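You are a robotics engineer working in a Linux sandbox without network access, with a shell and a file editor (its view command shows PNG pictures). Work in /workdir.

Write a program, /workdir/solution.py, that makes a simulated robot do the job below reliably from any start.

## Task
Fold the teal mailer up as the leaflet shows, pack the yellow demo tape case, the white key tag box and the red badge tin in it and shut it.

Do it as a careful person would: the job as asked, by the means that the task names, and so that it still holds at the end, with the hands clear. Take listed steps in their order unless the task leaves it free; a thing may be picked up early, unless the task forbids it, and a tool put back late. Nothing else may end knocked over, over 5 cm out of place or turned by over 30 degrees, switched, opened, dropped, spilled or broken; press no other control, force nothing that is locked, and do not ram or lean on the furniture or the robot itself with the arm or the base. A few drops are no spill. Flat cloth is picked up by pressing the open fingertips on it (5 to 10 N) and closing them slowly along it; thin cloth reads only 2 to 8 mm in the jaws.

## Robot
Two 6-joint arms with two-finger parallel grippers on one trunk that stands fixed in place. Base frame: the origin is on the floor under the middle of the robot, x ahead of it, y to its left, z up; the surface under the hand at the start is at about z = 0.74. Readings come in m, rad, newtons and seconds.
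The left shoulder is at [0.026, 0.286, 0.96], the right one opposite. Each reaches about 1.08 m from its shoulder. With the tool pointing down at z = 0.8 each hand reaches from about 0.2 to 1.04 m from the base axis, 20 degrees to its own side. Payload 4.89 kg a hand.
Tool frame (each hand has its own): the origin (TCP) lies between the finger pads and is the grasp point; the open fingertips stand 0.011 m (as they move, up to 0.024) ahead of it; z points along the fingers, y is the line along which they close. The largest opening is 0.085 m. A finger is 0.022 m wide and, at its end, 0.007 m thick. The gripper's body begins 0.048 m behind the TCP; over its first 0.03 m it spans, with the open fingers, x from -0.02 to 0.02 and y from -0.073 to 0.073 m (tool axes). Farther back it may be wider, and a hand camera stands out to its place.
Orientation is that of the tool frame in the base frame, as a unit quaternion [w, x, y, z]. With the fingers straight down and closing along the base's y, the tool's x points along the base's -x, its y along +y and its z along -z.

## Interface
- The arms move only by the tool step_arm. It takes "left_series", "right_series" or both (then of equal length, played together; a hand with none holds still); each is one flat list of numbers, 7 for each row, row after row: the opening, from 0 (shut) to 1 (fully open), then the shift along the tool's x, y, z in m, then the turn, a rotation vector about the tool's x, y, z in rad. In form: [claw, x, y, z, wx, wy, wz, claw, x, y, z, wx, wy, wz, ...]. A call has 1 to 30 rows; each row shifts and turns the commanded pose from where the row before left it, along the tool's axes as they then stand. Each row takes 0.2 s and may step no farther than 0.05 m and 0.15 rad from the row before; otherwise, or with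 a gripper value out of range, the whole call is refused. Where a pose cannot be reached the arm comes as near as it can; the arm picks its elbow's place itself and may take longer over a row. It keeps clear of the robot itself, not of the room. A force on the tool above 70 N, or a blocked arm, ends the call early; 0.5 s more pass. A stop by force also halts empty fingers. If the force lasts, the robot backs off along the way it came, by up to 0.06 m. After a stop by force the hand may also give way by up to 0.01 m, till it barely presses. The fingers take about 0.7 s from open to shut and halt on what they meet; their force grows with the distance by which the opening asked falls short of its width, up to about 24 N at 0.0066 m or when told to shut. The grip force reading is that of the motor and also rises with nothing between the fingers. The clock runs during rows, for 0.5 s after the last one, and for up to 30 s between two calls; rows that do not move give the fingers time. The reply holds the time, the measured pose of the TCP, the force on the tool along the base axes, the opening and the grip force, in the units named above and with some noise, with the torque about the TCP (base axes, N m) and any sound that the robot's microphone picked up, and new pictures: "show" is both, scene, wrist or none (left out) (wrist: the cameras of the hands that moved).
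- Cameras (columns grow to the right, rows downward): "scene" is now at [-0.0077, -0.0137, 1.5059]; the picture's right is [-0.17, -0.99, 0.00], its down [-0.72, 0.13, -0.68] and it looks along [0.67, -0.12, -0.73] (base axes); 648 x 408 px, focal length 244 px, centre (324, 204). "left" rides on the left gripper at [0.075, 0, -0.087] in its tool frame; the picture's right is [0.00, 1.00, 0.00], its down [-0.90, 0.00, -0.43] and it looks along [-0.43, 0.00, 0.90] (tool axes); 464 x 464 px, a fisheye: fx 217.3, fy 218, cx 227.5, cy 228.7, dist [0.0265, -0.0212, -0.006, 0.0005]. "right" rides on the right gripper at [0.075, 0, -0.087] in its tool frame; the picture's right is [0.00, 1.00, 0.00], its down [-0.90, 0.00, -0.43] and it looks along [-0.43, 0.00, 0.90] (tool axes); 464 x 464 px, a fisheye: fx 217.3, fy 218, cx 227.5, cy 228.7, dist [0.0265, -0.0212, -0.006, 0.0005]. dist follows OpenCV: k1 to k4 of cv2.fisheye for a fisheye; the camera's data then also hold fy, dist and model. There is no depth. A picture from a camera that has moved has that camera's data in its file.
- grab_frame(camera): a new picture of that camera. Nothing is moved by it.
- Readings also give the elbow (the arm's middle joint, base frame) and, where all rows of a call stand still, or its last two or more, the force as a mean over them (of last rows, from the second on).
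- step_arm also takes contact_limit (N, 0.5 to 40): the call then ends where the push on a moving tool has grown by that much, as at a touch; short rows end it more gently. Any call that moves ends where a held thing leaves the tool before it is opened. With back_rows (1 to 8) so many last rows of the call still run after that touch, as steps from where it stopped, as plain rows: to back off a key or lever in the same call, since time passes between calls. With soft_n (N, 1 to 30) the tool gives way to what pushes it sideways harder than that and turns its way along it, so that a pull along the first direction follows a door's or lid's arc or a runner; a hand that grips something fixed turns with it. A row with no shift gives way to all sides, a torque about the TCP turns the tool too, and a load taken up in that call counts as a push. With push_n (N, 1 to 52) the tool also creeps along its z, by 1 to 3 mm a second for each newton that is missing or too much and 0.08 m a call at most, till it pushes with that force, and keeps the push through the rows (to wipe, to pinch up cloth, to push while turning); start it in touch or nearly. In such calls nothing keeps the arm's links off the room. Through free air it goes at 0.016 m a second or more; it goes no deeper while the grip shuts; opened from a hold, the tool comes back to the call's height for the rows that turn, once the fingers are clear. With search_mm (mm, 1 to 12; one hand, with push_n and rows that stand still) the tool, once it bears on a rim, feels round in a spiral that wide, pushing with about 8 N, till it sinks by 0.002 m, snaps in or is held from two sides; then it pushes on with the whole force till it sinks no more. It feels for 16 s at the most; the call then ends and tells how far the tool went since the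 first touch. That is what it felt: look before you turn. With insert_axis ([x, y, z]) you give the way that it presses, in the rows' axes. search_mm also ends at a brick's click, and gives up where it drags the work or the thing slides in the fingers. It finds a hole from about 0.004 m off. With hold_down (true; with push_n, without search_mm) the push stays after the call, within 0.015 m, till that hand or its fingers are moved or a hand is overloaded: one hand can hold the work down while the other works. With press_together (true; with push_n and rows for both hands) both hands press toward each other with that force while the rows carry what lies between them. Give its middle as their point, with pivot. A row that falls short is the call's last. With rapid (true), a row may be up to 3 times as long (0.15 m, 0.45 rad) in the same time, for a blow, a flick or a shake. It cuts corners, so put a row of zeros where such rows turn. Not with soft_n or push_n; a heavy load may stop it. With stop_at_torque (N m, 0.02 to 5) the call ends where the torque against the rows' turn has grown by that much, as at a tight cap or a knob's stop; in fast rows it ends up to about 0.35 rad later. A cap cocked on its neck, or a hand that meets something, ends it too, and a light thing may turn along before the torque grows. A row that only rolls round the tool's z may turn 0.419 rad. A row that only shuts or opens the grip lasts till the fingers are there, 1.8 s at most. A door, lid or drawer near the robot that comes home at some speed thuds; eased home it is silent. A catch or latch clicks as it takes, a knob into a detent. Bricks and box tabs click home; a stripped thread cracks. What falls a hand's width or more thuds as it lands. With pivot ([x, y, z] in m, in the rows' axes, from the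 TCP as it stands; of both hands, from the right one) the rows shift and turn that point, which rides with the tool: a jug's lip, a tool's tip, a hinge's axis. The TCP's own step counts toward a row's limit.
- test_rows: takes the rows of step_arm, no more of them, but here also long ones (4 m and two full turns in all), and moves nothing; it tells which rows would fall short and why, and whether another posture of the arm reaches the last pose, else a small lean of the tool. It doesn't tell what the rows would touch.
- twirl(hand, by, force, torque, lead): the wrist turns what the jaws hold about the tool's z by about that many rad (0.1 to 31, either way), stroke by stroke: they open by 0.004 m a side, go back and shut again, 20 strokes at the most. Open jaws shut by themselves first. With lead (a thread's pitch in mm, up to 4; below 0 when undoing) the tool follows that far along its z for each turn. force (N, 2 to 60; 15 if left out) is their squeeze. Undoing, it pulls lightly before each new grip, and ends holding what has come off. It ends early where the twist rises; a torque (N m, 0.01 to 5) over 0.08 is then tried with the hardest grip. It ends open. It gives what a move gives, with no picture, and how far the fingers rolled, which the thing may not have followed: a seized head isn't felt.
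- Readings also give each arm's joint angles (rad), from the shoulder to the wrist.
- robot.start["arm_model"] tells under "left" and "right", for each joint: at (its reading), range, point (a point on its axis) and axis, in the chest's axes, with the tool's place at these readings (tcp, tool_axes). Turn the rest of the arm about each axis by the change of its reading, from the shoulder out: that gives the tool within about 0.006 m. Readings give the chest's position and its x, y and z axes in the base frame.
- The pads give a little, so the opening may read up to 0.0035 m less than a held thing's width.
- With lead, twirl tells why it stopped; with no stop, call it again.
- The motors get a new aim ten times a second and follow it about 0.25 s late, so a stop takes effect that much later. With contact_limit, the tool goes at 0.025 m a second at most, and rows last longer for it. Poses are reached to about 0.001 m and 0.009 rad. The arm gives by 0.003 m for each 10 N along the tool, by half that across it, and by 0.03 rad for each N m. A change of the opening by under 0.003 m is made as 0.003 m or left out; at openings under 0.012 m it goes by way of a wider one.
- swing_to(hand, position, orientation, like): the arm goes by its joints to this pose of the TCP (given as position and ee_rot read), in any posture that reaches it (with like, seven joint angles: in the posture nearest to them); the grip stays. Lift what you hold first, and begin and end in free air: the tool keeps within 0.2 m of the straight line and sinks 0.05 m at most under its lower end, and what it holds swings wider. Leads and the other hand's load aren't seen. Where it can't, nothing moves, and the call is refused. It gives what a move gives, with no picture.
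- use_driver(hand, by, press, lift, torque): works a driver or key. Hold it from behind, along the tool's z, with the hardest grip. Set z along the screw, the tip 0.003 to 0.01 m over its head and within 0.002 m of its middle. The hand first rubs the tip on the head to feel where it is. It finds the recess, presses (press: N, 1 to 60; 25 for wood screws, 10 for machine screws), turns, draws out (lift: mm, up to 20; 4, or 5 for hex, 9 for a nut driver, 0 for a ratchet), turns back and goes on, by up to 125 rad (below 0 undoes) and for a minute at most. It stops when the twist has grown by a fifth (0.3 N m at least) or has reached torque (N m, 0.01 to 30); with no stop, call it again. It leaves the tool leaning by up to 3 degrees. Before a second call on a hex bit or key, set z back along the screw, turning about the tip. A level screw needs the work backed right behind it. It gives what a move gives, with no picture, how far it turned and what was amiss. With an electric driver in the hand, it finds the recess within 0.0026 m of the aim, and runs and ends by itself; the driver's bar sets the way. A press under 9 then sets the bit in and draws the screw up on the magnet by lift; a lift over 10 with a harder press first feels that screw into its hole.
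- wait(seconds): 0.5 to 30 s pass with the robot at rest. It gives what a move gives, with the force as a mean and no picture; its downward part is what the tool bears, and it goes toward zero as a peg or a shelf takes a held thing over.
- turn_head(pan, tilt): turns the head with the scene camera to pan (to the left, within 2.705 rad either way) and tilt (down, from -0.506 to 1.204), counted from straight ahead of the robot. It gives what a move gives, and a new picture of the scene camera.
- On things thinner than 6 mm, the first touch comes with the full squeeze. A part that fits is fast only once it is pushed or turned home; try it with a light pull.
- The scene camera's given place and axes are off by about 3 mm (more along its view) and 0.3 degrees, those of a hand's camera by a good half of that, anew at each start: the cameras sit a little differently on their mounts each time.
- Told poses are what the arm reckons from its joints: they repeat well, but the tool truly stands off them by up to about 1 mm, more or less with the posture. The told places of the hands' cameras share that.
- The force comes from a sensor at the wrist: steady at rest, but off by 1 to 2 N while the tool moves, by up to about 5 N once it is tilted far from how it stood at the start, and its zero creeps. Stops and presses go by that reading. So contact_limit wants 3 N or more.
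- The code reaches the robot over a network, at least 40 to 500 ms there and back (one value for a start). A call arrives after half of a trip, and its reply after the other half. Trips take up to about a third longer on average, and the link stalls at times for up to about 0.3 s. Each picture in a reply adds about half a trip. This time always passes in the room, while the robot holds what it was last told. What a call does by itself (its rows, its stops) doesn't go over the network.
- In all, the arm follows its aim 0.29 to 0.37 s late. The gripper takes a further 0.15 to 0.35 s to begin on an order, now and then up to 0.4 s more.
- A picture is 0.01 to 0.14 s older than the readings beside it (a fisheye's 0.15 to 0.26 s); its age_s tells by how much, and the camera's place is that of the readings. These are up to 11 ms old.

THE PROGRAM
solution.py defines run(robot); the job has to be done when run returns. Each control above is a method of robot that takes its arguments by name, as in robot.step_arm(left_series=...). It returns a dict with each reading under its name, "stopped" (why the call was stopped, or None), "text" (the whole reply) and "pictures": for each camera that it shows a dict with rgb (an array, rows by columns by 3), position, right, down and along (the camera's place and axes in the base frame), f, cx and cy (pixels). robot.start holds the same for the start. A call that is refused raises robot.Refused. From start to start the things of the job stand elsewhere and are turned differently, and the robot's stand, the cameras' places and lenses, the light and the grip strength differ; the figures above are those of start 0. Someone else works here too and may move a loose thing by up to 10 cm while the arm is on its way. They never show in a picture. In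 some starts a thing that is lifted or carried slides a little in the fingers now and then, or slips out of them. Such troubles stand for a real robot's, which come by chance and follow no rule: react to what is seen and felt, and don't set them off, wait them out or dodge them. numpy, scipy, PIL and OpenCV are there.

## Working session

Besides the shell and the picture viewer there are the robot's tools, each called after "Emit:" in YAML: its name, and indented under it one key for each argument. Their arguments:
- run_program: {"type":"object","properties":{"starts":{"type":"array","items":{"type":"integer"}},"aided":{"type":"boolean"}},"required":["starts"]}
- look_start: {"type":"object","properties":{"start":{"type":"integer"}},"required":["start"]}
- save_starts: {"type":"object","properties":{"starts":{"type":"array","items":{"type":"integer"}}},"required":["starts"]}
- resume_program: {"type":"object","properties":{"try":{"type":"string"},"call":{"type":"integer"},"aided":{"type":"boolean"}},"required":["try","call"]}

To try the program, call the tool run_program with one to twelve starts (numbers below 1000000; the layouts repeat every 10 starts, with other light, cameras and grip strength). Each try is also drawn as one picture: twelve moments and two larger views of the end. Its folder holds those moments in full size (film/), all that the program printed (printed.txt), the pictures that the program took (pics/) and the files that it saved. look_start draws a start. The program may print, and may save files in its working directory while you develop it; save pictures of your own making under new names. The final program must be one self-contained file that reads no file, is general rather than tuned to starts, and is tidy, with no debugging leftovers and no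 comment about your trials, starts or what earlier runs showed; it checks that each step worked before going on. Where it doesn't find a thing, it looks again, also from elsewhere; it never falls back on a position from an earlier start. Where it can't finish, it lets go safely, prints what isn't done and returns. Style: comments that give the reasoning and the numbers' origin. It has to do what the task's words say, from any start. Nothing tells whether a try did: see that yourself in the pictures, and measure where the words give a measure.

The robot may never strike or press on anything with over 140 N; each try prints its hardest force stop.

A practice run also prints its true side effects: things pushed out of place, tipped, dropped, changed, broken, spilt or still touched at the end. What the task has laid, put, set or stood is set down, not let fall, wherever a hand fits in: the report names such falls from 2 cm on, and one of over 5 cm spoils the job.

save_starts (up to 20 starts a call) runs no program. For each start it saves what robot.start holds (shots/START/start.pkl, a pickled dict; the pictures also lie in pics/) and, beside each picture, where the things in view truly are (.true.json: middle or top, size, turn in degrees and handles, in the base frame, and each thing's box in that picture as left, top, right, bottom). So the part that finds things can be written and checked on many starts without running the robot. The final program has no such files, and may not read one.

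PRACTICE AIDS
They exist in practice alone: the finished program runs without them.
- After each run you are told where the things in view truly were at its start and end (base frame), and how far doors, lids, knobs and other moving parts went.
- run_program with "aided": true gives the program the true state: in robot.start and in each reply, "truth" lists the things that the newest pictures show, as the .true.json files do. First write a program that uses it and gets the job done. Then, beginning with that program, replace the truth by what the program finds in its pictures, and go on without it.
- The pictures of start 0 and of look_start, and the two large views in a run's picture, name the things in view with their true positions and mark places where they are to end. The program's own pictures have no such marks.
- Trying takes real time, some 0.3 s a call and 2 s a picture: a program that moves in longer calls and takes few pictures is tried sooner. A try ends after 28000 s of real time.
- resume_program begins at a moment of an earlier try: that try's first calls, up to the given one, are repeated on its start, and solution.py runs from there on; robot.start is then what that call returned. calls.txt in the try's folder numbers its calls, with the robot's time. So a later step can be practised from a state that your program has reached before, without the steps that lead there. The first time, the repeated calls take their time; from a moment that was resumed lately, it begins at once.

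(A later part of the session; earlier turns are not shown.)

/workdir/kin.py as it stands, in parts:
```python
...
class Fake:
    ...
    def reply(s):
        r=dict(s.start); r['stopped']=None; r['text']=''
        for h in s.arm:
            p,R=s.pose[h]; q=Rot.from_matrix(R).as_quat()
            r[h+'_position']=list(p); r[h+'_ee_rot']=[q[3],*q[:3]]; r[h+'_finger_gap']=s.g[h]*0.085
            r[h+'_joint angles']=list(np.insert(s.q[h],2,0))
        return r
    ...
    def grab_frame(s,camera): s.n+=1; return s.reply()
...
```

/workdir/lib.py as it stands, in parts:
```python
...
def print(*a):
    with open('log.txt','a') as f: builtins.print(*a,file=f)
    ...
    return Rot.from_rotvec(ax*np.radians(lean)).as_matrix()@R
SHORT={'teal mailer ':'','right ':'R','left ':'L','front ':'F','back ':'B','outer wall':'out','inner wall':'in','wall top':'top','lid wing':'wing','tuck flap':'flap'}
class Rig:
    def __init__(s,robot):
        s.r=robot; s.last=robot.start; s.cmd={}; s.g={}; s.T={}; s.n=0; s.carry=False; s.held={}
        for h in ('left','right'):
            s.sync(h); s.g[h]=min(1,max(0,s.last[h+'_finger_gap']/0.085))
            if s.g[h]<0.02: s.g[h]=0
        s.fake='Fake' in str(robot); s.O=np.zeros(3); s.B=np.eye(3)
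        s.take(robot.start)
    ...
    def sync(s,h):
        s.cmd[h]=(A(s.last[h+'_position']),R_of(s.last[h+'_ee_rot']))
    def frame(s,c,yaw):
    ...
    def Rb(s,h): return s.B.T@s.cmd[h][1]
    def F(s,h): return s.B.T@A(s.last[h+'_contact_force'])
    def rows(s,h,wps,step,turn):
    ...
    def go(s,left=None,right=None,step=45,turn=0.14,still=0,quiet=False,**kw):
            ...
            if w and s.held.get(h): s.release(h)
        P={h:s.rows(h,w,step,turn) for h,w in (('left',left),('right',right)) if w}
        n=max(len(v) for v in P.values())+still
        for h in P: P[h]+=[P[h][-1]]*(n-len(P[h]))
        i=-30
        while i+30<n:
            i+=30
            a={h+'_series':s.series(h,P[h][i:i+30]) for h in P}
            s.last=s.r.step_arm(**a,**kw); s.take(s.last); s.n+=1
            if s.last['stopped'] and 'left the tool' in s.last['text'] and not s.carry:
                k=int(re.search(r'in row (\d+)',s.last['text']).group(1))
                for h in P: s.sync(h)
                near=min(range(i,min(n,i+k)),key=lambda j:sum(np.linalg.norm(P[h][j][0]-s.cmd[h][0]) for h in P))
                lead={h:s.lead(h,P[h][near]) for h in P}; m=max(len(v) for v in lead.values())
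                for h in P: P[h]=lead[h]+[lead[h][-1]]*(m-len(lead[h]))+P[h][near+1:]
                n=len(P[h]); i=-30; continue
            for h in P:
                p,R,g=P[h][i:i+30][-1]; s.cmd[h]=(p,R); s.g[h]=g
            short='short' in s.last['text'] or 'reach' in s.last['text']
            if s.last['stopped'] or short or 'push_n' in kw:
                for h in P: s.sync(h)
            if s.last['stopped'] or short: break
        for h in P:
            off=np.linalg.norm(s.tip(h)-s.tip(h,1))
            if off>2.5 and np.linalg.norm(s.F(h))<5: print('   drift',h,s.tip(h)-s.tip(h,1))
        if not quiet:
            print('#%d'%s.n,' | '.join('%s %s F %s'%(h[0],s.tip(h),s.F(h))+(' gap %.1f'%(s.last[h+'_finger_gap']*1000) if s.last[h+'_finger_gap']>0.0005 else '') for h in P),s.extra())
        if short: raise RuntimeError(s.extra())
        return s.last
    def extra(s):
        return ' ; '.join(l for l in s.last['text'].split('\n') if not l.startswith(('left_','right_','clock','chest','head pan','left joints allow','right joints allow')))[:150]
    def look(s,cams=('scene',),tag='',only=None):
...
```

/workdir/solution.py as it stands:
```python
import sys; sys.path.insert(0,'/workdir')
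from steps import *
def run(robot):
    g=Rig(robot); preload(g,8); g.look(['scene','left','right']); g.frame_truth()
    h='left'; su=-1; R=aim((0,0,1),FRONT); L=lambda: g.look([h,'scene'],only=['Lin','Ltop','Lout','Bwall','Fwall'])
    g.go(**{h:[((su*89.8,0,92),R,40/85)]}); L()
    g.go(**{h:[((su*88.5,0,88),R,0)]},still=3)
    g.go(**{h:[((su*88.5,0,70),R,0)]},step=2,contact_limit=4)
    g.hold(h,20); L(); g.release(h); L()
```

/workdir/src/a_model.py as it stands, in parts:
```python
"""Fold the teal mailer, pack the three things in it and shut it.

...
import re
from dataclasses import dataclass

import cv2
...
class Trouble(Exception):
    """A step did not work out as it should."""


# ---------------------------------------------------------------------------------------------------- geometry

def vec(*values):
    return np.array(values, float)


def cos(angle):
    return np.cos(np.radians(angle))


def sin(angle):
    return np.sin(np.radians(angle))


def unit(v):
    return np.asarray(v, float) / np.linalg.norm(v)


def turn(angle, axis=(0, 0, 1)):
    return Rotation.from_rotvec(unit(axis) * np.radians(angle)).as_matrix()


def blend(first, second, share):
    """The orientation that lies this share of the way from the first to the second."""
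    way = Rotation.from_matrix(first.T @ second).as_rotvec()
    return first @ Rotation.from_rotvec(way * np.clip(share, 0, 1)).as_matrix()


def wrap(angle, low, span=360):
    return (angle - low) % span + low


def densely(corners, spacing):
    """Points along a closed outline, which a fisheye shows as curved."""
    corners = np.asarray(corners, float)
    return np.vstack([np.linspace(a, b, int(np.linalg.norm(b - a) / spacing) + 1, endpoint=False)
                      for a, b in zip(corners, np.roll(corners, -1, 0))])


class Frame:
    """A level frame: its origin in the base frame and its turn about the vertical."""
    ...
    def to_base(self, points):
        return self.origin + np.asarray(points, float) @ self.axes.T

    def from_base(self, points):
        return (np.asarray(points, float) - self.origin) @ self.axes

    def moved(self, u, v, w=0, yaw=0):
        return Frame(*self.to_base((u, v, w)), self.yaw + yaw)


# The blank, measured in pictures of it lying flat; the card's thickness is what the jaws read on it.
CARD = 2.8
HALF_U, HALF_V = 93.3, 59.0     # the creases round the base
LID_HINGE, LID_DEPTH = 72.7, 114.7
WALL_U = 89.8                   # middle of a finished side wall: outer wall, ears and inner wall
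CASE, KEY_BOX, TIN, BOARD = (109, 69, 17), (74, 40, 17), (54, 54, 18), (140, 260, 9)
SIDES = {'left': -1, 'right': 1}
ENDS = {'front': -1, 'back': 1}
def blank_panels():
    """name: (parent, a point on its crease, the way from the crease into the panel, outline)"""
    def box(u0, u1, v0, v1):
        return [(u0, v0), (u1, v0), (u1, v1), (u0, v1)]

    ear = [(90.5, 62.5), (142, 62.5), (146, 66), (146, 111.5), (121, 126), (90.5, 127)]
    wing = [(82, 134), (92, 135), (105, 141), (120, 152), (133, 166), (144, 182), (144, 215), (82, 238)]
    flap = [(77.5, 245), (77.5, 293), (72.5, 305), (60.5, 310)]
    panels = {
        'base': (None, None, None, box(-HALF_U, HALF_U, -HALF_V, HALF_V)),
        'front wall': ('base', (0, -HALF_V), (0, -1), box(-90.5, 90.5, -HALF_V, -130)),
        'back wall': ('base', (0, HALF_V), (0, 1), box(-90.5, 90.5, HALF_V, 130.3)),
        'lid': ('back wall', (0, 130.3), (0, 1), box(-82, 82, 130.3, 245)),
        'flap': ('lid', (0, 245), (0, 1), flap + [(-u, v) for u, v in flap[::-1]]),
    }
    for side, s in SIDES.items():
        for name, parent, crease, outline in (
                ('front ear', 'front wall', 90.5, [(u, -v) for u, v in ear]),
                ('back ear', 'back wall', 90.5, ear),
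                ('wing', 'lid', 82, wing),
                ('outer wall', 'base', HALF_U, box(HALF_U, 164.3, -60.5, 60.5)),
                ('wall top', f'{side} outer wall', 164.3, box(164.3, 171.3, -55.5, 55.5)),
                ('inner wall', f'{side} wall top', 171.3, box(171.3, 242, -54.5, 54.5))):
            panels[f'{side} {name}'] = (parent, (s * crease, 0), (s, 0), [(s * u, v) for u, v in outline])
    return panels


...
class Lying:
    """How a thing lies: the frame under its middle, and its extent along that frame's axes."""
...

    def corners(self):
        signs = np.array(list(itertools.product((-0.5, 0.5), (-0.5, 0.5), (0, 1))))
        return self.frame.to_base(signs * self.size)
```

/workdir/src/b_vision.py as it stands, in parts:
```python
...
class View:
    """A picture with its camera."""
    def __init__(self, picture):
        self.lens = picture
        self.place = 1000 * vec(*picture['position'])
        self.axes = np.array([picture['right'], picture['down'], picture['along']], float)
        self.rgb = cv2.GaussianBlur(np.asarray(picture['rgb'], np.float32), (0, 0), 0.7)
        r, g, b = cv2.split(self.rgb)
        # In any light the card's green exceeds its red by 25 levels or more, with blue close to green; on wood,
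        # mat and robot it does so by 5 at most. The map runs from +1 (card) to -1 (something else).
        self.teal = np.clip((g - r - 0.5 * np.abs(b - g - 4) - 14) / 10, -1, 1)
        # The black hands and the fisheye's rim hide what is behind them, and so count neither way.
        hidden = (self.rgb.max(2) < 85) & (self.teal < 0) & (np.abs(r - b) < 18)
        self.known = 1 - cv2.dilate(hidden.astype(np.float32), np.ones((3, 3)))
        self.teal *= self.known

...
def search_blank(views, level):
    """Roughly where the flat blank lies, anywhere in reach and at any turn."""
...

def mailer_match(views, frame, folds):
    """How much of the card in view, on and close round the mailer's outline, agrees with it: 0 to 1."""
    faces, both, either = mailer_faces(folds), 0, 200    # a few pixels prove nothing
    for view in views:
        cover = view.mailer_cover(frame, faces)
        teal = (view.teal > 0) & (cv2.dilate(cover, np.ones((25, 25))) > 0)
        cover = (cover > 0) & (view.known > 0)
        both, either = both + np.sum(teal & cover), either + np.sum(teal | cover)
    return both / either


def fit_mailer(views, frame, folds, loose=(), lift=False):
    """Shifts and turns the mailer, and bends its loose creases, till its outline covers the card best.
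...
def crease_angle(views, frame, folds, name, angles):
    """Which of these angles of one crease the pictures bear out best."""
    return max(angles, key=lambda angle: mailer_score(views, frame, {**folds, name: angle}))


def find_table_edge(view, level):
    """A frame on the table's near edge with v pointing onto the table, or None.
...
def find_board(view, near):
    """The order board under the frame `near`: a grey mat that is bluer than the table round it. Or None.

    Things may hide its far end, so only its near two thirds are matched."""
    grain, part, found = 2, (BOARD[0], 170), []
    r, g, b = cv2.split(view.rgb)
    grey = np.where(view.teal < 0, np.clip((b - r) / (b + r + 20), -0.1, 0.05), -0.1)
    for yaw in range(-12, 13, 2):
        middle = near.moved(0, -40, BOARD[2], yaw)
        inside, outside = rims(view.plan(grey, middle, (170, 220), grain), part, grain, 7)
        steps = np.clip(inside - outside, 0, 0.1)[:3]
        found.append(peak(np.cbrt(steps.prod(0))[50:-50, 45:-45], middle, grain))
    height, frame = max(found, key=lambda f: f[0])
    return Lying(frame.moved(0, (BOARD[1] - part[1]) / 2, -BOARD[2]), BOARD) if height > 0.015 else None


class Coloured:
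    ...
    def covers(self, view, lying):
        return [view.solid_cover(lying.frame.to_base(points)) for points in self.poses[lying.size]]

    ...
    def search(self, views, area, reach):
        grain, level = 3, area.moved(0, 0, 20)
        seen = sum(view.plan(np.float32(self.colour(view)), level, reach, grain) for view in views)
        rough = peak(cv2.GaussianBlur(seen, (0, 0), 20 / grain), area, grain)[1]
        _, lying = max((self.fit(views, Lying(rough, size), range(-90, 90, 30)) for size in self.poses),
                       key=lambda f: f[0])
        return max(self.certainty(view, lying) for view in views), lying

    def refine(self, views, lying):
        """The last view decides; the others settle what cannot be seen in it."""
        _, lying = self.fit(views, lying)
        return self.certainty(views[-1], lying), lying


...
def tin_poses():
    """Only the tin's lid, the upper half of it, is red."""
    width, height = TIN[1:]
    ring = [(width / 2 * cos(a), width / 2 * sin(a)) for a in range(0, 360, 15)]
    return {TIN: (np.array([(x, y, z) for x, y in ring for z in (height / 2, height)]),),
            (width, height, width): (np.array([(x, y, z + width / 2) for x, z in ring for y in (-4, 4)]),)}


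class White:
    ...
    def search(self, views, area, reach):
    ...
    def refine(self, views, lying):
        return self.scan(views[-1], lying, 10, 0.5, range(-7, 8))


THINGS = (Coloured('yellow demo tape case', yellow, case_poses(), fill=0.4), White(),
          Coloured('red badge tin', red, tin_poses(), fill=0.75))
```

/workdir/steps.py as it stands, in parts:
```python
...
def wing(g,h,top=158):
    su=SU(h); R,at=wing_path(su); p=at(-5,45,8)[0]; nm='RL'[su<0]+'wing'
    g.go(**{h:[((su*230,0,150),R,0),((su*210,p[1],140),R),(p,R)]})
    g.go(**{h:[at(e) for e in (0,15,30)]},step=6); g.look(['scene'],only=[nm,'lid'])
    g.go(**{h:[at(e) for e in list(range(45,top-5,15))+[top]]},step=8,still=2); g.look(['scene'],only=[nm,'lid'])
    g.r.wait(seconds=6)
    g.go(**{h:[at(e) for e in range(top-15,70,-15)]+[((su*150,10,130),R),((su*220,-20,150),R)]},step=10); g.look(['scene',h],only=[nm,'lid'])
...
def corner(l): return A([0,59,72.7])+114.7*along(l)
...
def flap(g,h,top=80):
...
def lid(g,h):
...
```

```bash
cd /workdir
cat > src/c_motion.py <<'EOF'

# ------------------------------------------------------------------------------------------------------ moving

OPEN = 85
UP, FRONT = vec(0, 0, 1), vec(0, -1, 0)


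def tool(body, camera=FRONT):
    """Tool axes with the hand's body lying this way from its fingertips, and its camera toward that side."""
    z = -unit(body)
    x = unit(camera - z * (z @ camera))
    return np.stack([x, np.cross(z, x), z], 1)


def leaning(lean, azimuth=-90):
    """Tool axes with the camera at this azimuth from u and the body leaning toward it; the jaws stay level."""
    way = vec(cos(azimuth), sin(azimuth), 0)
    return tool(way * sin(lean) + UP * cos(lean), way)


def tip_ahead(gap):
    """How far the fingertips stand ahead of the TCP: they swing on links, from 11 mm when open to 24 mm."""
    return np.sqrt(57.5 ** 2 - (gap / 2 - 5.7) ** 2) - 33


@dataclass
class Pose:
    """The middle between the fingertips, the tool's axes and the width between the pads.

    It is given in its own frame or, without one, in the frame that the hands are working in."""
    tip: np.ndarray
    axes: np.ndarray
    gap: float = 0
    frame: Frame = None

    def shifted(self, *by):
        return replace(self, tip=self.tip + vec(*by))

    def backed(self, by):
        return self.shifted(*(-by * self.axes[:, 2]))

    def opened(self, gap):
        return replace(self, gap=gap)

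    def hull(self):
        """Points on the outside of the hand and its camera, in the pose's frame."""
        # Height over the fingertips, half width and half span of pads, links and body, from wrist pictures.
        height, width, span = np.array([
            (0, 11, self.gap / 2 + 7.5), (12, 12, self.gap / 2 + 7.5), (18, 12, self.gap / 2 + 13),
            (40, 12, self.gap / 2 + 15), (47, 13, self.gap / 2 + 30), (60, 20, self.gap / 2 + 31),
            (85, 30, self.gap / 8 + 60), (110, 39, 45), (200, 42, 42)]).T
        rings = [(0, h, np.interp(h, height, width), np.interp(h, height, span)) for h in range(0, 200, 5)]
        rings += [(67, h, 28, 22) for h in range(90, 150, 8)]
        points = np.vstack([densely([(x - a, -b, -h), (x + a, -b, -h), (x + a, b, -h), (x - a, b, -h)], 5)
                            for x, h, a, b in rings])
        return self.tip + points @ self.axes.T


class Crease:
    """A crease of the mailer: a point on it, and the ways its panel runs at 0 and at 90 degrees."""

    def __init__(self, point, flat, raised):
        self.point, self.flat, self.raised = vec(*point), vec(*flat), vec(*raised)

    def push(self, angle, out, axes, along=(0, 0, 0), off=0):
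        """The pose in which shut fingertips bear on the panel's outer face, `out` from the crease."""
        normal = self.flat * sin(angle) - self.raised * cos(angle)
        spot = self.point + along + out * (self.flat * cos(angle) + self.raised * sin(angle))
        # The fingertips' end is a rectangle of 22 by 15 mm, which touches with its nearest edge or corner.
        half, facing = vec(11, 7.5), normal @ axes[:, :2]
        inward = axes[:, :2] @ (half * np.clip(4 * facing, -1, 1))
        return Pose(spot + inward + normal * (CARD / 2 + off + half @ np.abs(facing) - inward @ normal), axes)


class Hand:
    """One gripper. The robot's rows are steps from the commanded pose, so that pose is kept here."""

    def __init__(self, arms, name):
        self.arms, self.name, self.side = arms, name, SIDES[name]
        self.gap = min(self.opening(), OPEN)
        self.gripping = self.pressing = False
        self.held = 0       # the width that the jaws read on what they hold
        self.tcp, self.axes = self.measured()

    def reading(self, name):
        return np.array(self.arms.reply[f'{self.name}_{name}'], float)

    def opening(self):
        return 1000 * float(self.reading('finger_gap'))

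    def force(self):
        return self.reading('contact_force')

    def measured(self):
        return 1000 * self.reading('position'), Rotation.from_quat(np.roll(self.reading('ee_rot'), -1)).as_matrix()

    @property
    def pose(self):
        frame = self.arms.frame
        tip = frame.from_base(self.tcp + self.axes[:, 2] * tip_ahead(self.gap))
        return Pose(tip, frame.axes.T @ self.axes, self.gap)

    def aim(self, pose):
        """A pose as the TCP, the axes and the gap in the base frame. Jaws that grip keep their gap."""
        frame, gap = pose.frame or self.arms.frame, self.gap if self.gripping else pose.gap
        axes = frame.axes @ pose.axes
        return frame.to_base(pose.tip) - axes[:, 2] * tip_ahead(gap), axes, gap

    def rows(self, aims, step):
        """The aims split into rows of at most `step` mm and 8 degrees, just within the robot's limit."""
        rows, tcp, axes = [], self.tcp, self.axes
        for next_tcp, next_axes, gap in aims:
            angle = np.degrees(Rotation.from_matrix(axes.T @ next_axes).magnitude())
            count = int(max(np.linalg.norm(next_tcp - tcp) / step, angle / 8) + 0.999) or 1
            rows += [(tcp + (next_tcp - tcp) * i / count, blend(axes, next_axes, i / count), gap)
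                     for i in range(1, count + 1)]
            tcp, axes = next_tcp, next_axes
        return rows

    def series(self, rows):
        numbers, tcp, axes = [], self.tcp, self.axes
        for next_tcp, next_axes, gap in rows:
            numbers += [0 if self.gripping else gap / OPEN, *((next_tcp - tcp) @ axes / 1000),
                        *Rotation.from_matrix(axes.T @ next_axes).as_rotvec()]
            tcp, axes = next_tcp, next_axes
        return [float(number) for number in numbers]

    def go(self, *path, step=45, rest=0):
        self.arms.go({self: path}, step, rest)

    def feel(self, pose, limit=4, step=2):
        """Goes slowly toward the pose; tells whether the hand met something on the way."""
        return self.arms.go({self: [pose]}, step, contact_limit=limit)

    def press(self, force):
        """Presses straight down, and keeps pressing while the other hand works."""
        still = self.series([(self.tcp, self.axes, self.gap)] * 6)
        self.arms.call('step_arm', **{f'{self.name}_series': still}, push_n=force, hold_down=True,
                       insert_axis=[float(x) for x in -UP @ self.axes])
        self.tcp, self.axes = self.measured()
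        self.pressing = True

    def ease_off(self):
        """Lifts a pressing hand till it is free: only then is its measured pose the commanded one again."""
        for _ in range(5):
            if not self.pressing:
                break
            rows = [(self.tcp + UP * rise, self.axes, self.gap) for rise in (11, 22, 22)]
            self.arms.call('step_arm', **{f'{self.name}_series': self.series(rows)})
            self.tcp, self.axes = self.measured()
            self.pressing = bool(self.arms.reply['stopped']) or self.force()[2] > 4
        self.pressing = False

    def grip(self, width):
        """Shuts the jaws on something of this width; tells whether that is what they have."""
        pose = self.pose
        self.gap, self.gripping = width, True
        self.go(pose, rest=4)
        # The pads' give makes the reading up to 3.5 mm short; on card it is true.
        if max(width / 2, width - 5) < self.opening() < width + 3:
            self.held = self.opening()
        return bool(self.held)

    def release(self, gap):
        pose = self.pose
        self.gripping, self.held = False, 0
        self.go(pose.opened(min(gap, OPEN)), rest=4)

    def reaches(self, *path):
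        rows = self.rows([self.aim(pose) for pose in path], 300)
        return 'short' not in self.arms.robot.test_rows(**{f'{self.name}_series': self.series(rows[-30:])})['text']


class Arms:
    """Both hands, with the frame that they work in and what the robot last told."""

    def __init__(self, robot):
        self.robot, self.reply, self.clicks = robot, robot.start, 0
        self.frame = Frame(0, 0, TABLE, -90)
        self.hands = self.left, self.right = Hand(self, 'left'), Hand(self, 'right')

    def other(self, hand):
        return self.left if hand is self.right else self.right

    def call(self, control, **arguments):
        try:
            self.reply = getattr(self.robot, control)(**arguments)
        except self.robot.Refused as refusal:
            raise Trouble(f'the robot refused a move: {refusal}') from refusal
        self.clicks += ''.join(re.findall(r'heard:.*', self.reply['text'])).count('click')

    def wait(self, seconds):
        self.call('wait', seconds=seconds)

    def look(self, *hands):
        """New views from these hands, taken once they are at rest, as a picture is up to 0.26 s old."""
        self.wait(0.5)
        return [View(self.robot.grab_frame(camera=hand.name)['pictures'][hand.name]) for hand in hands]

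    def go(self, paths, step=45, rest=0, **options):
        """Takes each hand through its poses, then rests for some rows. Tells whether a touch ended the move."""
        for hand in paths:
            hand.ease_off()
        plans = {hand: hand.rows([hand.aim(pose) for pose in path], step) for hand, path in paths.items()}
        plans = self.levelled(plans, rest)
        for _ in range(20):
            self.call('step_arm', **{f'{hand.name}_series': hand.series(rows[:30]) for hand, rows in plans.items()},
                      **options)
            stop = self.reply['stopped'] and self.reply['text']
            for hand, rows in plans.items():
                hand.tcp, hand.axes, hand.gap = rows[:30][-1]
            if stop:
                done = int(re.search(r'in row (\d+)', stop)[1]) if 'in row' in stop else 1
                self.catch_up({hand: rows[done - 1][2] for hand, rows in plans.items()}, stop)
                if 'as much as was asked' in stop:
                    return True
                # A light thing that shifts in or off the fingers stops the call too; the move goes on then.
                plans = self.levelled({hand: hand.rows(rows[done - 1:], 45) for hand, rows in plans.items()})
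                continue
            self.check(plans)
            plans = {hand: rows[30:] for hand, rows in plans.items() if rows[30:]}
            if not plans:
                return False
        raise Trouble('the arms keep being stopped')

    @staticmethod
    def levelled(plans, rest=0):
        length = max(map(len, plans.values())) + rest
        return {hand: rows + rows[-1:] * (length - len(rows)) for hand, rows in plans.items()}

    def catch_up(self, gaps, stop):
        """Takes over where a stop left the hands. After a stop at speed they need a moment to settle."""
        if 'as much as was asked' not in stop:
            self.wait(0.5)
        for hand, gap in gaps.items():
            (hand.tcp, hand.axes), hand.gap = hand.measured(), gap
        self.check(gaps)
        if 'as much as was asked' not in stop and 'left the tool' not in stop:
            raise Trouble('a hand ran into something')

    def check(self, moved):
        for hand in moved:
            # The arm gives by up to 0.3 mm for each newton, and may lag by a few mm after a fast move.
            if np.linalg.norm(hand.measured()[0] - hand.tcp) > 8 + 0.4 * np.linalg.norm(hand.force()):
                hand.tcp, hand.axes = hand.measured()
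                raise Trouble(f'the {hand.name} hand cannot reach its place')
        for hand in self.hands:
            if hand.held and hand.opening() < max(hand.held / 2, hand.held - 6):
                hand.held = 0
                raise Slipped(f'the {hand.name} hand lost its hold')
EOF
python3 - <<'EOF'
import re
p='/workdir/src/a_model.py'; s=open(p).read()
s=s.replace("from dataclasses import dataclass\n","from dataclasses import dataclass, replace\n")
s=s.replace('''    """A step did not work out as it should."""
''','''    """A step did not work out as it should."""


class Slipped(Trouble):
    """What a hand held is gone from its jaws."""
''')
s=s.replace('''# The blank, measured in''','''TABLE = 740     # about; the fingertips measure it before anything depends on it

# The blank, measured in''')
s=s.replace('''    def corners(self):
        signs = np.array(list(itertools.product((-0.5, 0.5), (-0.5, 0.5), (0, 1))))
        return self.frame.to_base(signs * self.size)
''','''    def corners(self):
        signs = np.array(list(itertools.product((-0.5, 0.5), (-0.5, 0.5), (0, 1))))
        return self.frame.to_base(signs * self.size)

    def distance(self, points):
        """From the nearest of these points; below 0 if one is inside."""
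        beyond = np.abs(self.frame.from_base(points) - (0, 0, self.size[2] / 2)) - vec(*self.size) / 2
        return (np.linalg.norm(np.maximum(beyond, 0), axis=1) + np.minimum(beyond.max(1), 0)).min()
''')
s=s.replace('''        return Frame(*self.to_base((u, v, w)), self.yaw + yaw)
''','''        return Frame(*self.to_base((u, v, w)), self.yaw + yaw)

    def offset(self, other):
        """The move that takes this frame to the other."""
        return vec(*self.from_base(other.origin), wrap(other.yaw - self.yaw, -180))

    def agrees(self, other, within, angle):
        u, v, _, yaw = self.offset(other)
        return np.hypot(u, v) < within and abs(yaw) < angle
''')
open(p,'w').write(s)
EOF
```

```text
(no output)
```

```bash
cd /workdir && cat > src/d_job.py <<'EOF'

# ----------------------------------------------------------------------------------------------------- the job

HIGH = 280      # fingertips at this height clear the mailer with its lid up, which is 252 mm high
SURE = 0.6      # things that are where they are thought to be score 0.75 or more
SET_TIME = 6    # seconds in which an overbent crease takes its set; it then rests at 0.59 of the angle


def slanted(angle):
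    """The way along the lid or its flap, once that has turned forward from upright by this angle."""
    return vec(0, -sin(angle), cos(angle))


def outward(angle):
    """The outer normal of such a panel."""
    return vec(0, cos(angle), sin(angle))


class Job:
    """The steps of the job. The hands work in the mailer's frame, which each look at the mailer brings up to date."""

    def __init__(self, robot):
        self.arms = Arms(robot)
        self.hands = self.left, self.right = self.arms.hands
        self.edge = self.board = self.work_spot = None
        self.folds = {}
        self.free = vec(1, 1, 0, 1)     # which of u, v, w and the turn are not fixed by a hand's grip
        self.last_seen = {}
        self.packed = {}                # each thing's offset from the mailer's frame, and its extent

    @property
    def frame(self):
        return self.arms.frame

    def steps(self):
        return [('find the mailer, the table edge and the order board', self.survey),
                ('draw the blank to the table edge', self.place_blank),
                ('fold up the back and front walls', self.fold_end_walls),
                ('fold in the ears', self.fold_ears),
                ('fold and lock the side walls', self.fold_side_walls),
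                *((f'pack the {thing.name}', lambda thing=thing: self.pack(thing)) for thing in THINGS),
                ('fold the wings and the flap of the lid', self.fold_lid_panels),
                ('shut the lid', self.shut_lid)]

    # ---- finding the mailer

    def overviews(self):
        """Views of the table from both hands, from one place after another."""
        for x, y in ((750, 0), (820, -100), (680, 100), (680, -100), (820, 100)):
            place = Frame(x, y, self.frame.origin[2], -90)
            self.arms.go({hand: [Pose(vec(180 * hand.side, 0, HIGH), tool(UP), OPEN, place)] for hand in self.hands})
            yield self.arms.look(*self.hands)

    def blank_in(self, views):
        """Takes over the flat blank's frame from these views, if they show it."""
        frame, _ = fit_mailer(views, search_blank(views, self.frame.origin[2]), {})
        if found := mailer_match(views, frame, {}) > 0.8:
            self.arms.frame = frame
        return found

    def find_blank(self):
        if not self.blank_in(self.arms.look(*self.hands)) and not any(map(self.blank_in, self.overviews())):
            raise Trouble('the flat blank is not to be seen')

    def survey(self):
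        found, level = False, self.frame.origin[2]
        for views in self.overviews():
            found = self.blank_in(views) or found
            first, second = (find_table_edge(view, level) for view in views)
            if first and second and abs(first.offset(second)[1]) < 15:
                self.edge = first.moved(*first.offset(second) / 2)
            area = Frame(*views[0].place[:2] + (80, 0), level + BOARD[2], -90)
            for thing in THINGS:
                certainty, lying = thing.search(views[:1], area, (250, 250))
                if certainty > SURE:
                    self.last_seen[thing] = lying
            if self.last_seen and not self.board:
                x, y, _ = np.mean([lying.frame.origin for lying in self.last_seen.values()], 0)
                self.board = find_board(views[0], Frame(x, y, level, -90))
            if found and self.edge and self.board:
                break
        else:
            raise Trouble('one of them is not to be seen')
        # The front wall hangs over the edge, and the left panel, which reaches 244 mm out, stays 30 mm off the board.
        rightmost = self.edge.from_base(self.board.corners())[:, 0].max()
        self.work_spot = self.edge.moved(rightmost + 244 + 30, 38)

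    def lookout(self, hand):
        """Beside the mailer and clear of it however it is folded."""
        return Pose(vec(190 * hand.side, -10, 150), tool((0.4 * hand.side, 0, 1)))

    def inspect(self, *creases):
        """Brings the mailer's frame, and the angles of these creases, up to date."""
        idle = [hand for hand in self.hands if not hand.gripping]
        for further in (0, 130):
            self.arms.go({hand: [self.lookout(hand).backed(further)] for hand in idle})
            if self.mailer_in(self.arms.look(*self.hands), creases):
                return
        raise Trouble('the mailer is not where or as it should be')

    def mailer_in(self, views, creases=()):
        # The lid is the largest panel in view and leans with the back wall, so that angle is always fitted.
        loose = [name for name in {'back wall', *creases} if name in self.folds]
        frame, folds = fit_mailer(views, self.frame, self.folds, loose)
        scanned = {name: crease_angle(views, frame, folds, name, range(0, 121, 4)) for name in creases}
        if any(abs(folds[name] - angle) > 6 for name, angle in scanned.items()):
            frame, folds = fit_mailer(views, frame, {**folds, **scanned}, loose)
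        if mailer_match(views, frame, folds) < 0.8:
            return False
        # A grip on a wall tells that wall's place and turn better than a picture does.
        if self.frame.agrees(frame, 10, 4):
            frame = self.frame.moved(*self.frame.offset(frame) * self.free)
        self.arms.frame, self.folds = frame, folds
        return True

    def fold(self, crease, rest, least, action):
        """Repeats the action till the crease, which should come to rest at `rest`, is seen at `least` or more."""
        for _ in range(3):
            action()
            self.folds[crease] = rest
            self.inspect(crease)
            if self.folds[crease] >= least:
                return
        raise Trouble(f'the {crease} does not stay folded')

    # ---- the flat blank

    def place_blank(self):
        """Fingertips slip on the card, so the blank is drawn by the inner corners between its ears and side panels."""
        for _ in range(8):
            if self.frame.agrees(self.work_spot, 8, 2.5):
                return
            # With the tool nearly upright a hand reaches 935 mm from its arm's first axis.
            beyond = np.linalg.norm(self.frame.to_base((-162, 79, 0))[:2] - self.left.first_axis) - 935
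            if beyond > 0:
                self.swing_blank(beyond)
            else:
                self.draw_blank()
            self.find_blank()
        raise Trouble('the blank does not come to its place')

    def blank_stayed(self, *hands):
        views = self.arms.look(*hands)
        frame, _ = fit_mailer(views, self.frame, {})
        return self.frame.agrees(frame, 7, 3) and mailer_match(views, frame, {}) > 0.8

    def swing_blank(self, beyond):
        """The right hand draws the far left corner toward its goal till the left hand can reach it."""
        hand, axes, hook = self.right, tool((0.04, -0.2, 1)), vec(-155, 72, 0)
        clear = Pose(hook + (-7, 7, 0), axes)
        hand.go(clear.shifted(0, 0, 90), clear.shifted(0, 0, 20))
        if hand.feel(clear.shifted(0, 0, -15), 3.5) and self.blank_stayed(hand):
            hooked = Pose(hook + UP * (hand.pose.tip[2] - 0.5), axes)
            way = (self.frame.from_base(self.work_spot.to_base(hook)) - hook) * (1, 1, 0)
            way = unit(way) * min(1.3 * beyond + 20, np.linalg.norm(way) - 30)
            # The finger turns as the blank will, whose friction acts at a point (146, -15) from the corner
            # with a radius of gyration of 140 mm.
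            swing = -np.degrees((146 * way[1] + 15 * way[0]) / (140 ** 2 + 146 ** 2 + 15 ** 2))
            drawn = Pose(hooked.tip + way, turn(swing) @ axes)
            hand.go(hooked, drawn, step=10)
            hand.go(drawn.shifted(*turn(swing) @ (-4, 4, 3)))
        hand.go(hand.pose.shifted(0, 0, 90), Pose(hand.pose.tip * (1, 1, 0) + (160, 20, 160), tool(UP)))

    def draw_blank(self):
        """Both hands draw the blank to its place; one that is too near is first pushed back by its front corners."""
        pull = all(self.work_spot.from_base(self.frame.to_base((u, 72, 0)))[1] > 72 for u in (-155, 155))
        end, goal = (1, self.work_spot) if pull else (-1, self.work_spot.moved(0, 30))

        def corner(hand, clear, height, frame=None):
            axes = leaning(6 if hand is self.left else 0)   # the left hand has the longer way
            return Pose(vec(hand.side * (154.5 + clear), end * (72 + clear), height), axes, 0, frame)

        self.arms.go({hand: [corner(hand, 7, 110)] for hand in self.hands})
        planned = self.frame
        if not self.blank_in(self.arms.look(*self.hands)) or not planned.agrees(self.frame, 20, 5):
            return
        self.arms.go({hand: [corner(hand, 7, 20)] for hand in self.hands})
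        touched = [hand.feel(corner(hand, 7, -15 if pull else -5), 3.5) for hand in self.hands]
        heights = {hand: hand.pose.tip[2] for hand in self.hands}
        if all(touched) and np.ptp(list(heights.values())) < 2.5:
            rise = np.mean(list(heights.values())) - 0.6    # the pads' edges touch 0.6 mm before their middle
            self.arms.frame = self.frame.moved(0, 0, rise)
            heights = {hand: height - rise for hand, height in heights.items()}
        if self.blank_stayed(*self.hands):
            u, v, _, yaw = self.frame.offset(goal)
            length = np.hypot(u, v) + 2.7 * abs(yaw)        # the corners stand 2.7 mm a degree from the middle
            # The turn is done early, and a bow to the right keeps the swinging panels off the board.
            way = [self.frame.moved(u * t + min(30, abs(yaw)) * sin(180 * t), v * t, 0, yaw * min(1, 1.3 * t))
                   for t in [0, 0, *np.linspace(0, 1, int(length / 7) + 2)]]
            self.arms.go({hand: [corner(hand, 0, heights[hand] - 0.5, frame) for frame in way]
                          for hand in self.hands}, rest=2)
            self.arms.frame = way[-1]
        self.arms.go({hand: [corner(hand, 5, heights[hand] + 2), corner(hand, 5, 110)] for hand in self.hands})

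    # ---- front and back walls

    def pin(self, hand, u, v, axes, force):
        """Holds the flat card down with shut fingertips."""
        hand.go(Pose(vec(u, v, 20), axes))
        if not hand.feel(Pose(vec(u, v, -2), axes)):
            raise Trouble('there is no card to hold down')
        hand.press(force)

    def fold_end_walls(self):
        self.fold('back wall', 88, 78, self.raise_back_wall)
        self.fold('front wall', 88, 76, self.raise_front_wall)

    def raise_back_wall(self):
        """The base is pinned while the wall comes up, then a side panel, to leave room for overbending."""
        left, right, crease = self.left, self.right, Crease((0, HALF_V, CARD / 2), (0, 1, 0), UP)
        low, steep = tool((0.9, -0.03, 0.43), UP), tool((0.45, 0.35, 0.82), vec(-1, 0, 0))
        on_base, on_side = tool((-0.25, -0.7, 1)), tool((-0.35, -0.1, 1), vec(-1, 0, 0))

        def lifting(angle, out=218, u=45):
            return crease.push(angle, out, blend(low, steep, (angle - 70) / 45), (u, 0, 0))

        def overbending(angle):
            # Past 135 degrees the finger slides toward the crease and so pushes straight down; friction holds that.
            return crease.push(angle, np.interp(angle, (118, 135, 160), (70, 64, 48)), steep, (-15, 0, 0))

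        if self.folds.get('back wall', 0) < 25:
            # Pressing the overhanging front wall tips the far end up, and the right finger slips under the flap.
            self.place_blank()
            lever = Pose(vec(-20, -115, 14), tool((-0.25, -0.5, 1)))
            self.arms.go({left: [lever.shifted(0, 0, 96), lever],
                          right: [Pose(vec(125, 280, 120), low), Pose(vec(110, 280, 18), low)]})
            left.go(lever.shifted(0, 0, -31), step=4, rest=2)
            right.go(Pose(vec(45, 280, 18), low), step=12)
            left.go(lever, step=5)
            left.go(lever.shifted(0, 15, 36), Pose(vec(10, -5, 45), on_base))
            self.pin(left, 10, -5, on_base, 32)
            right.go(*map(lifting, range(10, 121, 10)), step=15, rest=6)
            right.go(*map(lifting, range(110, 49, -10)), step=20)
            left.go(Pose(vec(-30, -30, 60), on_base))
        else:
            under = min(50, self.folds['back wall'] - 12)
            right.go(Pose(vec(260, 60, 140), low), lifting(under, u=230), lifting(under), lifting(50))
        left.go(Pose(vec(-192, -3, 45), on_side))
        self.pin(left, -190, -3, on_side, 38)
        right.go(*map(lifting, range(60, 101, 10)), lifting(108, 218, 40), lifting(114, 190, 30),
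                 lifting(116, 130, 15), lifting(118, 70, -10), step=15)
        right.go(*map(overbending, (126, 135, 145, 158)), step=5, rest=2)
        self.arms.wait(SET_TIME + 1)
        right.go(*map(overbending, (150, 145, 135, 125, 115)), Pose(vec(10, 90, 62), steep),
                 Pose(vec(60, 140, 70), steep), step=8)
        right.go(Pose(vec(220, 130, 140), steep), step=20)
        right.go(Pose(vec(260, 60, 140), tool((0.35, 0, 1), vec(-1, -1, 0))))
        self.folds.update({f'{side} back ear': -16 for side in SIDES})     # the side panels have pushed them back

    def raise_front_wall(self):
        """As the back wall, but the finger comes from below the table's edge."""
        left, right, crease = self.left, self.right, Crease((-30, -HALF_V, CARD / 2), FRONT, UP)
        low, middle, steep = tool((-0.3, -0.65, 1)), tool((-0.3, -0.45, 1)), tool((-0.35, -0.25, 1))
        holding = tool((0.35, -0.12, 1))

        def lifting(angle):
            # While the wall is low it rests on the finger's back, so the tips stay below it.
            return crease.push(angle, 58, blend(low, middle, (angle - 40) / 50), off=max(0, 55 - angle) / 3.5)

        def overbending(angle):
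            out = np.interp(angle, (90, 118, 135, 160), (58, 67, 63, 48))
            return crease.push(angle, out, blend(middle, steep, (angle - 90) / 50))

        self.arms.go({left: [Pose(vec(-100, -160, 90), low), Pose(vec(-35, -160, 40), low)],
                      right: [Pose(vec(190, -5, 90), holding), Pose(vec(90, 0, 50), holding)]})
        self.pin(right, 58, 2, holding, 30)
        left.go(Pose(vec(-35, -150, -22), low), Pose(vec(-35, -126, -24), low), step=15)
        left.go(*map(lifting, range(0, 101, 10)), step=8, rest=3)
        left.go(*map(lifting, range(90, 39, -10)), step=10)
        right.go(Pose(vec(62, 2, 30), holding), Pose(vec(190, -3, 30), holding))
        self.pin(right, 190, -3, holding, 38)
        left.go(*map(lifting, range(50, 91, 10)), step=8)
        left.go(*map(overbending, (100, 110, 118, 126, 135, 145, 158)), step=5, rest=2)
        self.arms.wait(SET_TIME + 1)
        left.go(*map(overbending, (150, 145, 135, 125, 110, 95, 80)), Pose(vec(-35, -115, 70), middle), step=8)
        left.go(Pose(vec(-60, -115, 120), middle))
        self.folds.update({f'{side} front ear': -11 for side in SIDES})

    # ---- holding the mailer by a wall

    def take_wall(self, hand, grasp, width, approach, free):
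        for _ in range(3):
            hand.go(*approach)
            if not hand.feel(grasp, 6, step=5) and hand.grip(width):
                self.free = vec(*free)
                self.inspect()
                return
            self.leave_wall(hand)
        raise Trouble('a wall of the mailer cannot be gripped')

    def take_front_wall(self, hand):
        s = hand.side
        grasp = Pose(vec(33 * s, -HALF_V, 46), tool((0.3 * s, 0, 1), vec(s, 0, 0)), 42)
        self.take_wall(hand, grasp, CARD, (grasp.shifted(42 * s, -3, 94), grasp.shifted(11 * s, -2, 40)), (1, 0, 0, 0))

    def take_side_wall(self, hand):
        """The body leans toward the robot, out of the way of the lid's wing."""
        s = hand.side
        grasp = Pose(vec(WALL_U * s, -30, 50), leaning(15), 28)
        self.take_wall(hand, grasp, 9.5, (grasp.shifted(110 * s, -20, 100), grasp.backed(50), grasp.backed(35)),
                       (0, 1, 0, 0))

    def leave_wall(self, hand):
        hand.release(30)
        self.free = vec(1, 1, 0, 1)
        hand.go(hand.pose.backed(65), step=25)
        hand.go(replace(hand.pose, tip=vec(220 * hand.side, -35, 145)))
        self.inspect()

    def slide_mailer(self, holder, *way):
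        holder.go(*(replace(holder.pose, frame=frame) for frame in way), step=10, rest=2)
        self.arms.frame = way[-1]

    # ---- ears and side walls

    def fold_ears(self):
        for hand in (self.right, self.left):
            holder = self.arms.other(hand)
            if hand.gripping:
                self.leave_wall(hand)
            self.take_front_wall(holder)
            for end in ENDS:
                self.fold(f'{hand.name} {end} ear', 86, 60, lambda: self.overbend_ear(hand, ENDS[end]))

    def overbend_ear(self, hand, end):
        """The finger works 15 mm up the ear, where its push does not bend the wall."""
        s, wall = hand.side, 90 if end < 0 else 85
        up, inward = vec(0, end * cos(wall), sin(wall)), vec(0, -end * sin(wall), cos(wall))
        crease, axes = Crease((90.5 * s, HALF_V * end, CARD / 2), (s, 0, 0), inward), tool((s, 0, 0.95))

        def at(angle, off=0):
            return crease.push(angle, 44, axes, 15 * up, off)

        behind = at(-36, 8)
        hand.go(Pose(vec(215 * s, 0, 110), axes), Pose(vec(200 * s, behind.tip[1], 80), axes), behind)
        hand.go(*map(at, (*range(-30, 140, 15), 152)), step=8)
        self.arms.wait(SET_TIME)
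        hand.go(*map(at, range(137, 70, -15)), Pose(vec(150 * s, 15 * end, 50), axes), step=12)

    def nudge_back_wall(self, hand):
        """Folding the ears leaves the back wall leaning out, and its ear would then jam the side wall."""
        s, axes = hand.side, tool((hand.side, 0, 0.95))

        def at(u, v):
            return Pose(vec(u * s, v, 142), axes)

        hand.go(at(215, 60), at(195, 150), at(120, 150))
        hand.go(at(120, 100), step=15)
        hand.go(at(120, HALF_V), step=5, rest=6)
        hand.go(at(120, 80), step=3)
        hand.go(at(130, 100), at(200, 100), at(220, 0))

    def fold_side_walls(self):
        # With 18 mm of table left before the middle, a finger gets under the front third of the side panels.
        self.slide_mailer(self.right, self.work_spot.moved(0, -20, self.work_spot.offset(self.frame)[2]))
        self.nudge_back_wall(self.left)
        self.inspect()
        self.lock_side_wall(self.left)
        self.leave_wall(self.right)
        self.take_front_wall(self.left)
        self.lock_side_wall(self.right)
        # The mailer goes fully onto the table, beside the board, where both arms have room for the lid.
        ahead = max(85, 685 - self.edge.origin[0])
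        u, v, _, _ = self.frame.offset(self.work_spot.moved(-110, ahead - 38))
        self.slide_mailer(self.left, self.frame.moved(0, min(v, 80)), self.frame.moved(u, v))
        self.leave_wall(self.left)

    def lock_side_wall(self, hand):
        """Rolls the side panel over the ears and squeezes it; a press on its top then clicks its tabs home."""
        s, holder, clicks = hand.side, self.arms.other(hand), self.arms.clicks
        above = Pose(vec(WALL_U * s, 0, 92), tool(UP), 40)
        deep = above.shifted(0, 0, -73)
        self.roll_side_wall(hand)
        for attempt in range(3):
            if attempt:
                hand.go(above)
                hand.go(deep, step=8)
            # Outer wall, ears and inner wall read 9 mm together.
            if not hand.grip(9) or hand.held < 7:
                raise Trouble(f'the {hand.name} inner wall has not come down')
            if self.arms.clicks == clicks and (hand is self.left or attempt):
                # The tabs miss their slots while the back wall leans. The squeeze holds the mailer meanwhile.
                grasp = holder.pose.opened(42)
                holder.release(34)
                holder.go(holder.pose.backed(70), replace(holder.pose, tip=vec(-220 * s, -20, 140)))
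                self.nudge_back_wall(holder)
                holder.go(grasp.shifted(-42 * s, -3, 94), grasp.shifted(-11 * s, -2, 40), grasp)
                if not holder.grip(CARD):
                    raise Trouble('the front wall cannot be gripped again')
            hand.release(40)
            hand.go(above)
            on_top = Pose(vec(88.5 * s, 0, 88), tool(UP))
            hand.go(on_top, rest=3)
            if hand.feel(on_top.shifted(0, 0, -18)):
                hand.press(20)
            hand.go(on_top.shifted(0, 0, 25))
            if self.arms.clicks > clicks:
                break
        else:
            raise Trouble(f'the {hand.name} side wall does not click home')
        self.folds.update({f'{hand.name} {part}': 90 for part in ('outer wall', 'wall top', 'inner wall')})
        self.inspect()

    def roll_side_wall(self, hand):
        """Ends with the jaws astride the wall, deep in the mailer and nearly shut."""
        s = hand.side
        crease = Crease((HALF_U * s, 0, CARD / 2), (s, 0, 0), UP)

        def axes(lean):
            return leaning_aside(lean, s)

        def lifting(angle):
            return crease.push(angle, 133, axes(52 - 0.08 * angle), (0, np.clip(angle - 65, -45, 0), 0))

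        def finger(u, w, lean, gap):
            """The pose with the inner finger's pad at (u, w)."""
            return Pose(vec(s * (u + gap / 2 * cos(lean)), 0, w - gap / 2 * sin(lean)), axes(lean), gap)

        hand.go(*(Pose(vec(s * u, v, w), axes(52)) for u, v, w in ((275, -55, 60), (262, -55, -24), (230, -52, -24))),
                step=25)
        hand.go(*map(lifting, range(0, 91, 10)), step=10)
        hand.go(finger(82, 132, 45, 0), finger(68, 125, 42, 0), finger(52, 112, 38, 0), step=8)
        # The jaws open about the inner finger, so that the outer one comes to stand behind the outer wall.
        hand.go(*(finger(52, 112, 38, gap) for gap in (15, 30, 45, 60, 68)), step=8, rest=2)
        hand.go(finger(39, 94, 30, 68), finger(34, 74, 20, 68), step=6)
        hand.go(finger(33, 59, 12, 66), finger(37, 45, 5, 60), finger(41, 38, 0, 56), step=5)
        # The inner finger follows the inner wall's lower edge down and outward, the outer one keeps its place.
        hand.go(*(finger(97 - gap, w, 0, gap) for gap, w in ((52, 33), (48, 28), (44, 24), (40, 20), (36, 17), (33, 15))),
                rest=2)
        hand.go(*(finger(96 - gap, w, 0, gap) for gap, w in ((28, 16), (24, 18), (20, 20), (16, 20), (12, 19))
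                  for _ in range(3)))

    # ---- packing

    def contents(self):
        return [Lying(self.frame.moved(*offset), size) for offset, size in self.packed.values()]

    def walls(self):
        """The open mailer as solids: its four walls, the lid with its wings, and the flap."""
        parts = [(0, -HALF_V, (187, 3, 74)), (-WALL_U, 0, (12, 118, 74)), (WALL_U, 0, (12, 118, 74)),
                 (0, HALF_V + 3, (187, 9, 74)), (0, HALF_V + 3, (160, 9, 252))]
        return [Lying(self.frame.moved(u, v), size) for u, v, size in parts] + [
            Lying(self.frame.moved(0, HALF_V + 3, 76), (288, 9, 105))]

    def holds(self, lying):
        """Whether a thing lies within the mailer's walls."""
        return Lying(self.frame, (170, 118, 0)).covers(lying.frame.origin)

    def level_under(self, point):
        supports = [Lying(self.frame, (170, 118, CARD)), self.board, *self.contents()]
        return max([self.frame.origin[2]] + [s.corners()[:, 2].max() for s in supports if s.covers(point)])

    def find(self, thing):
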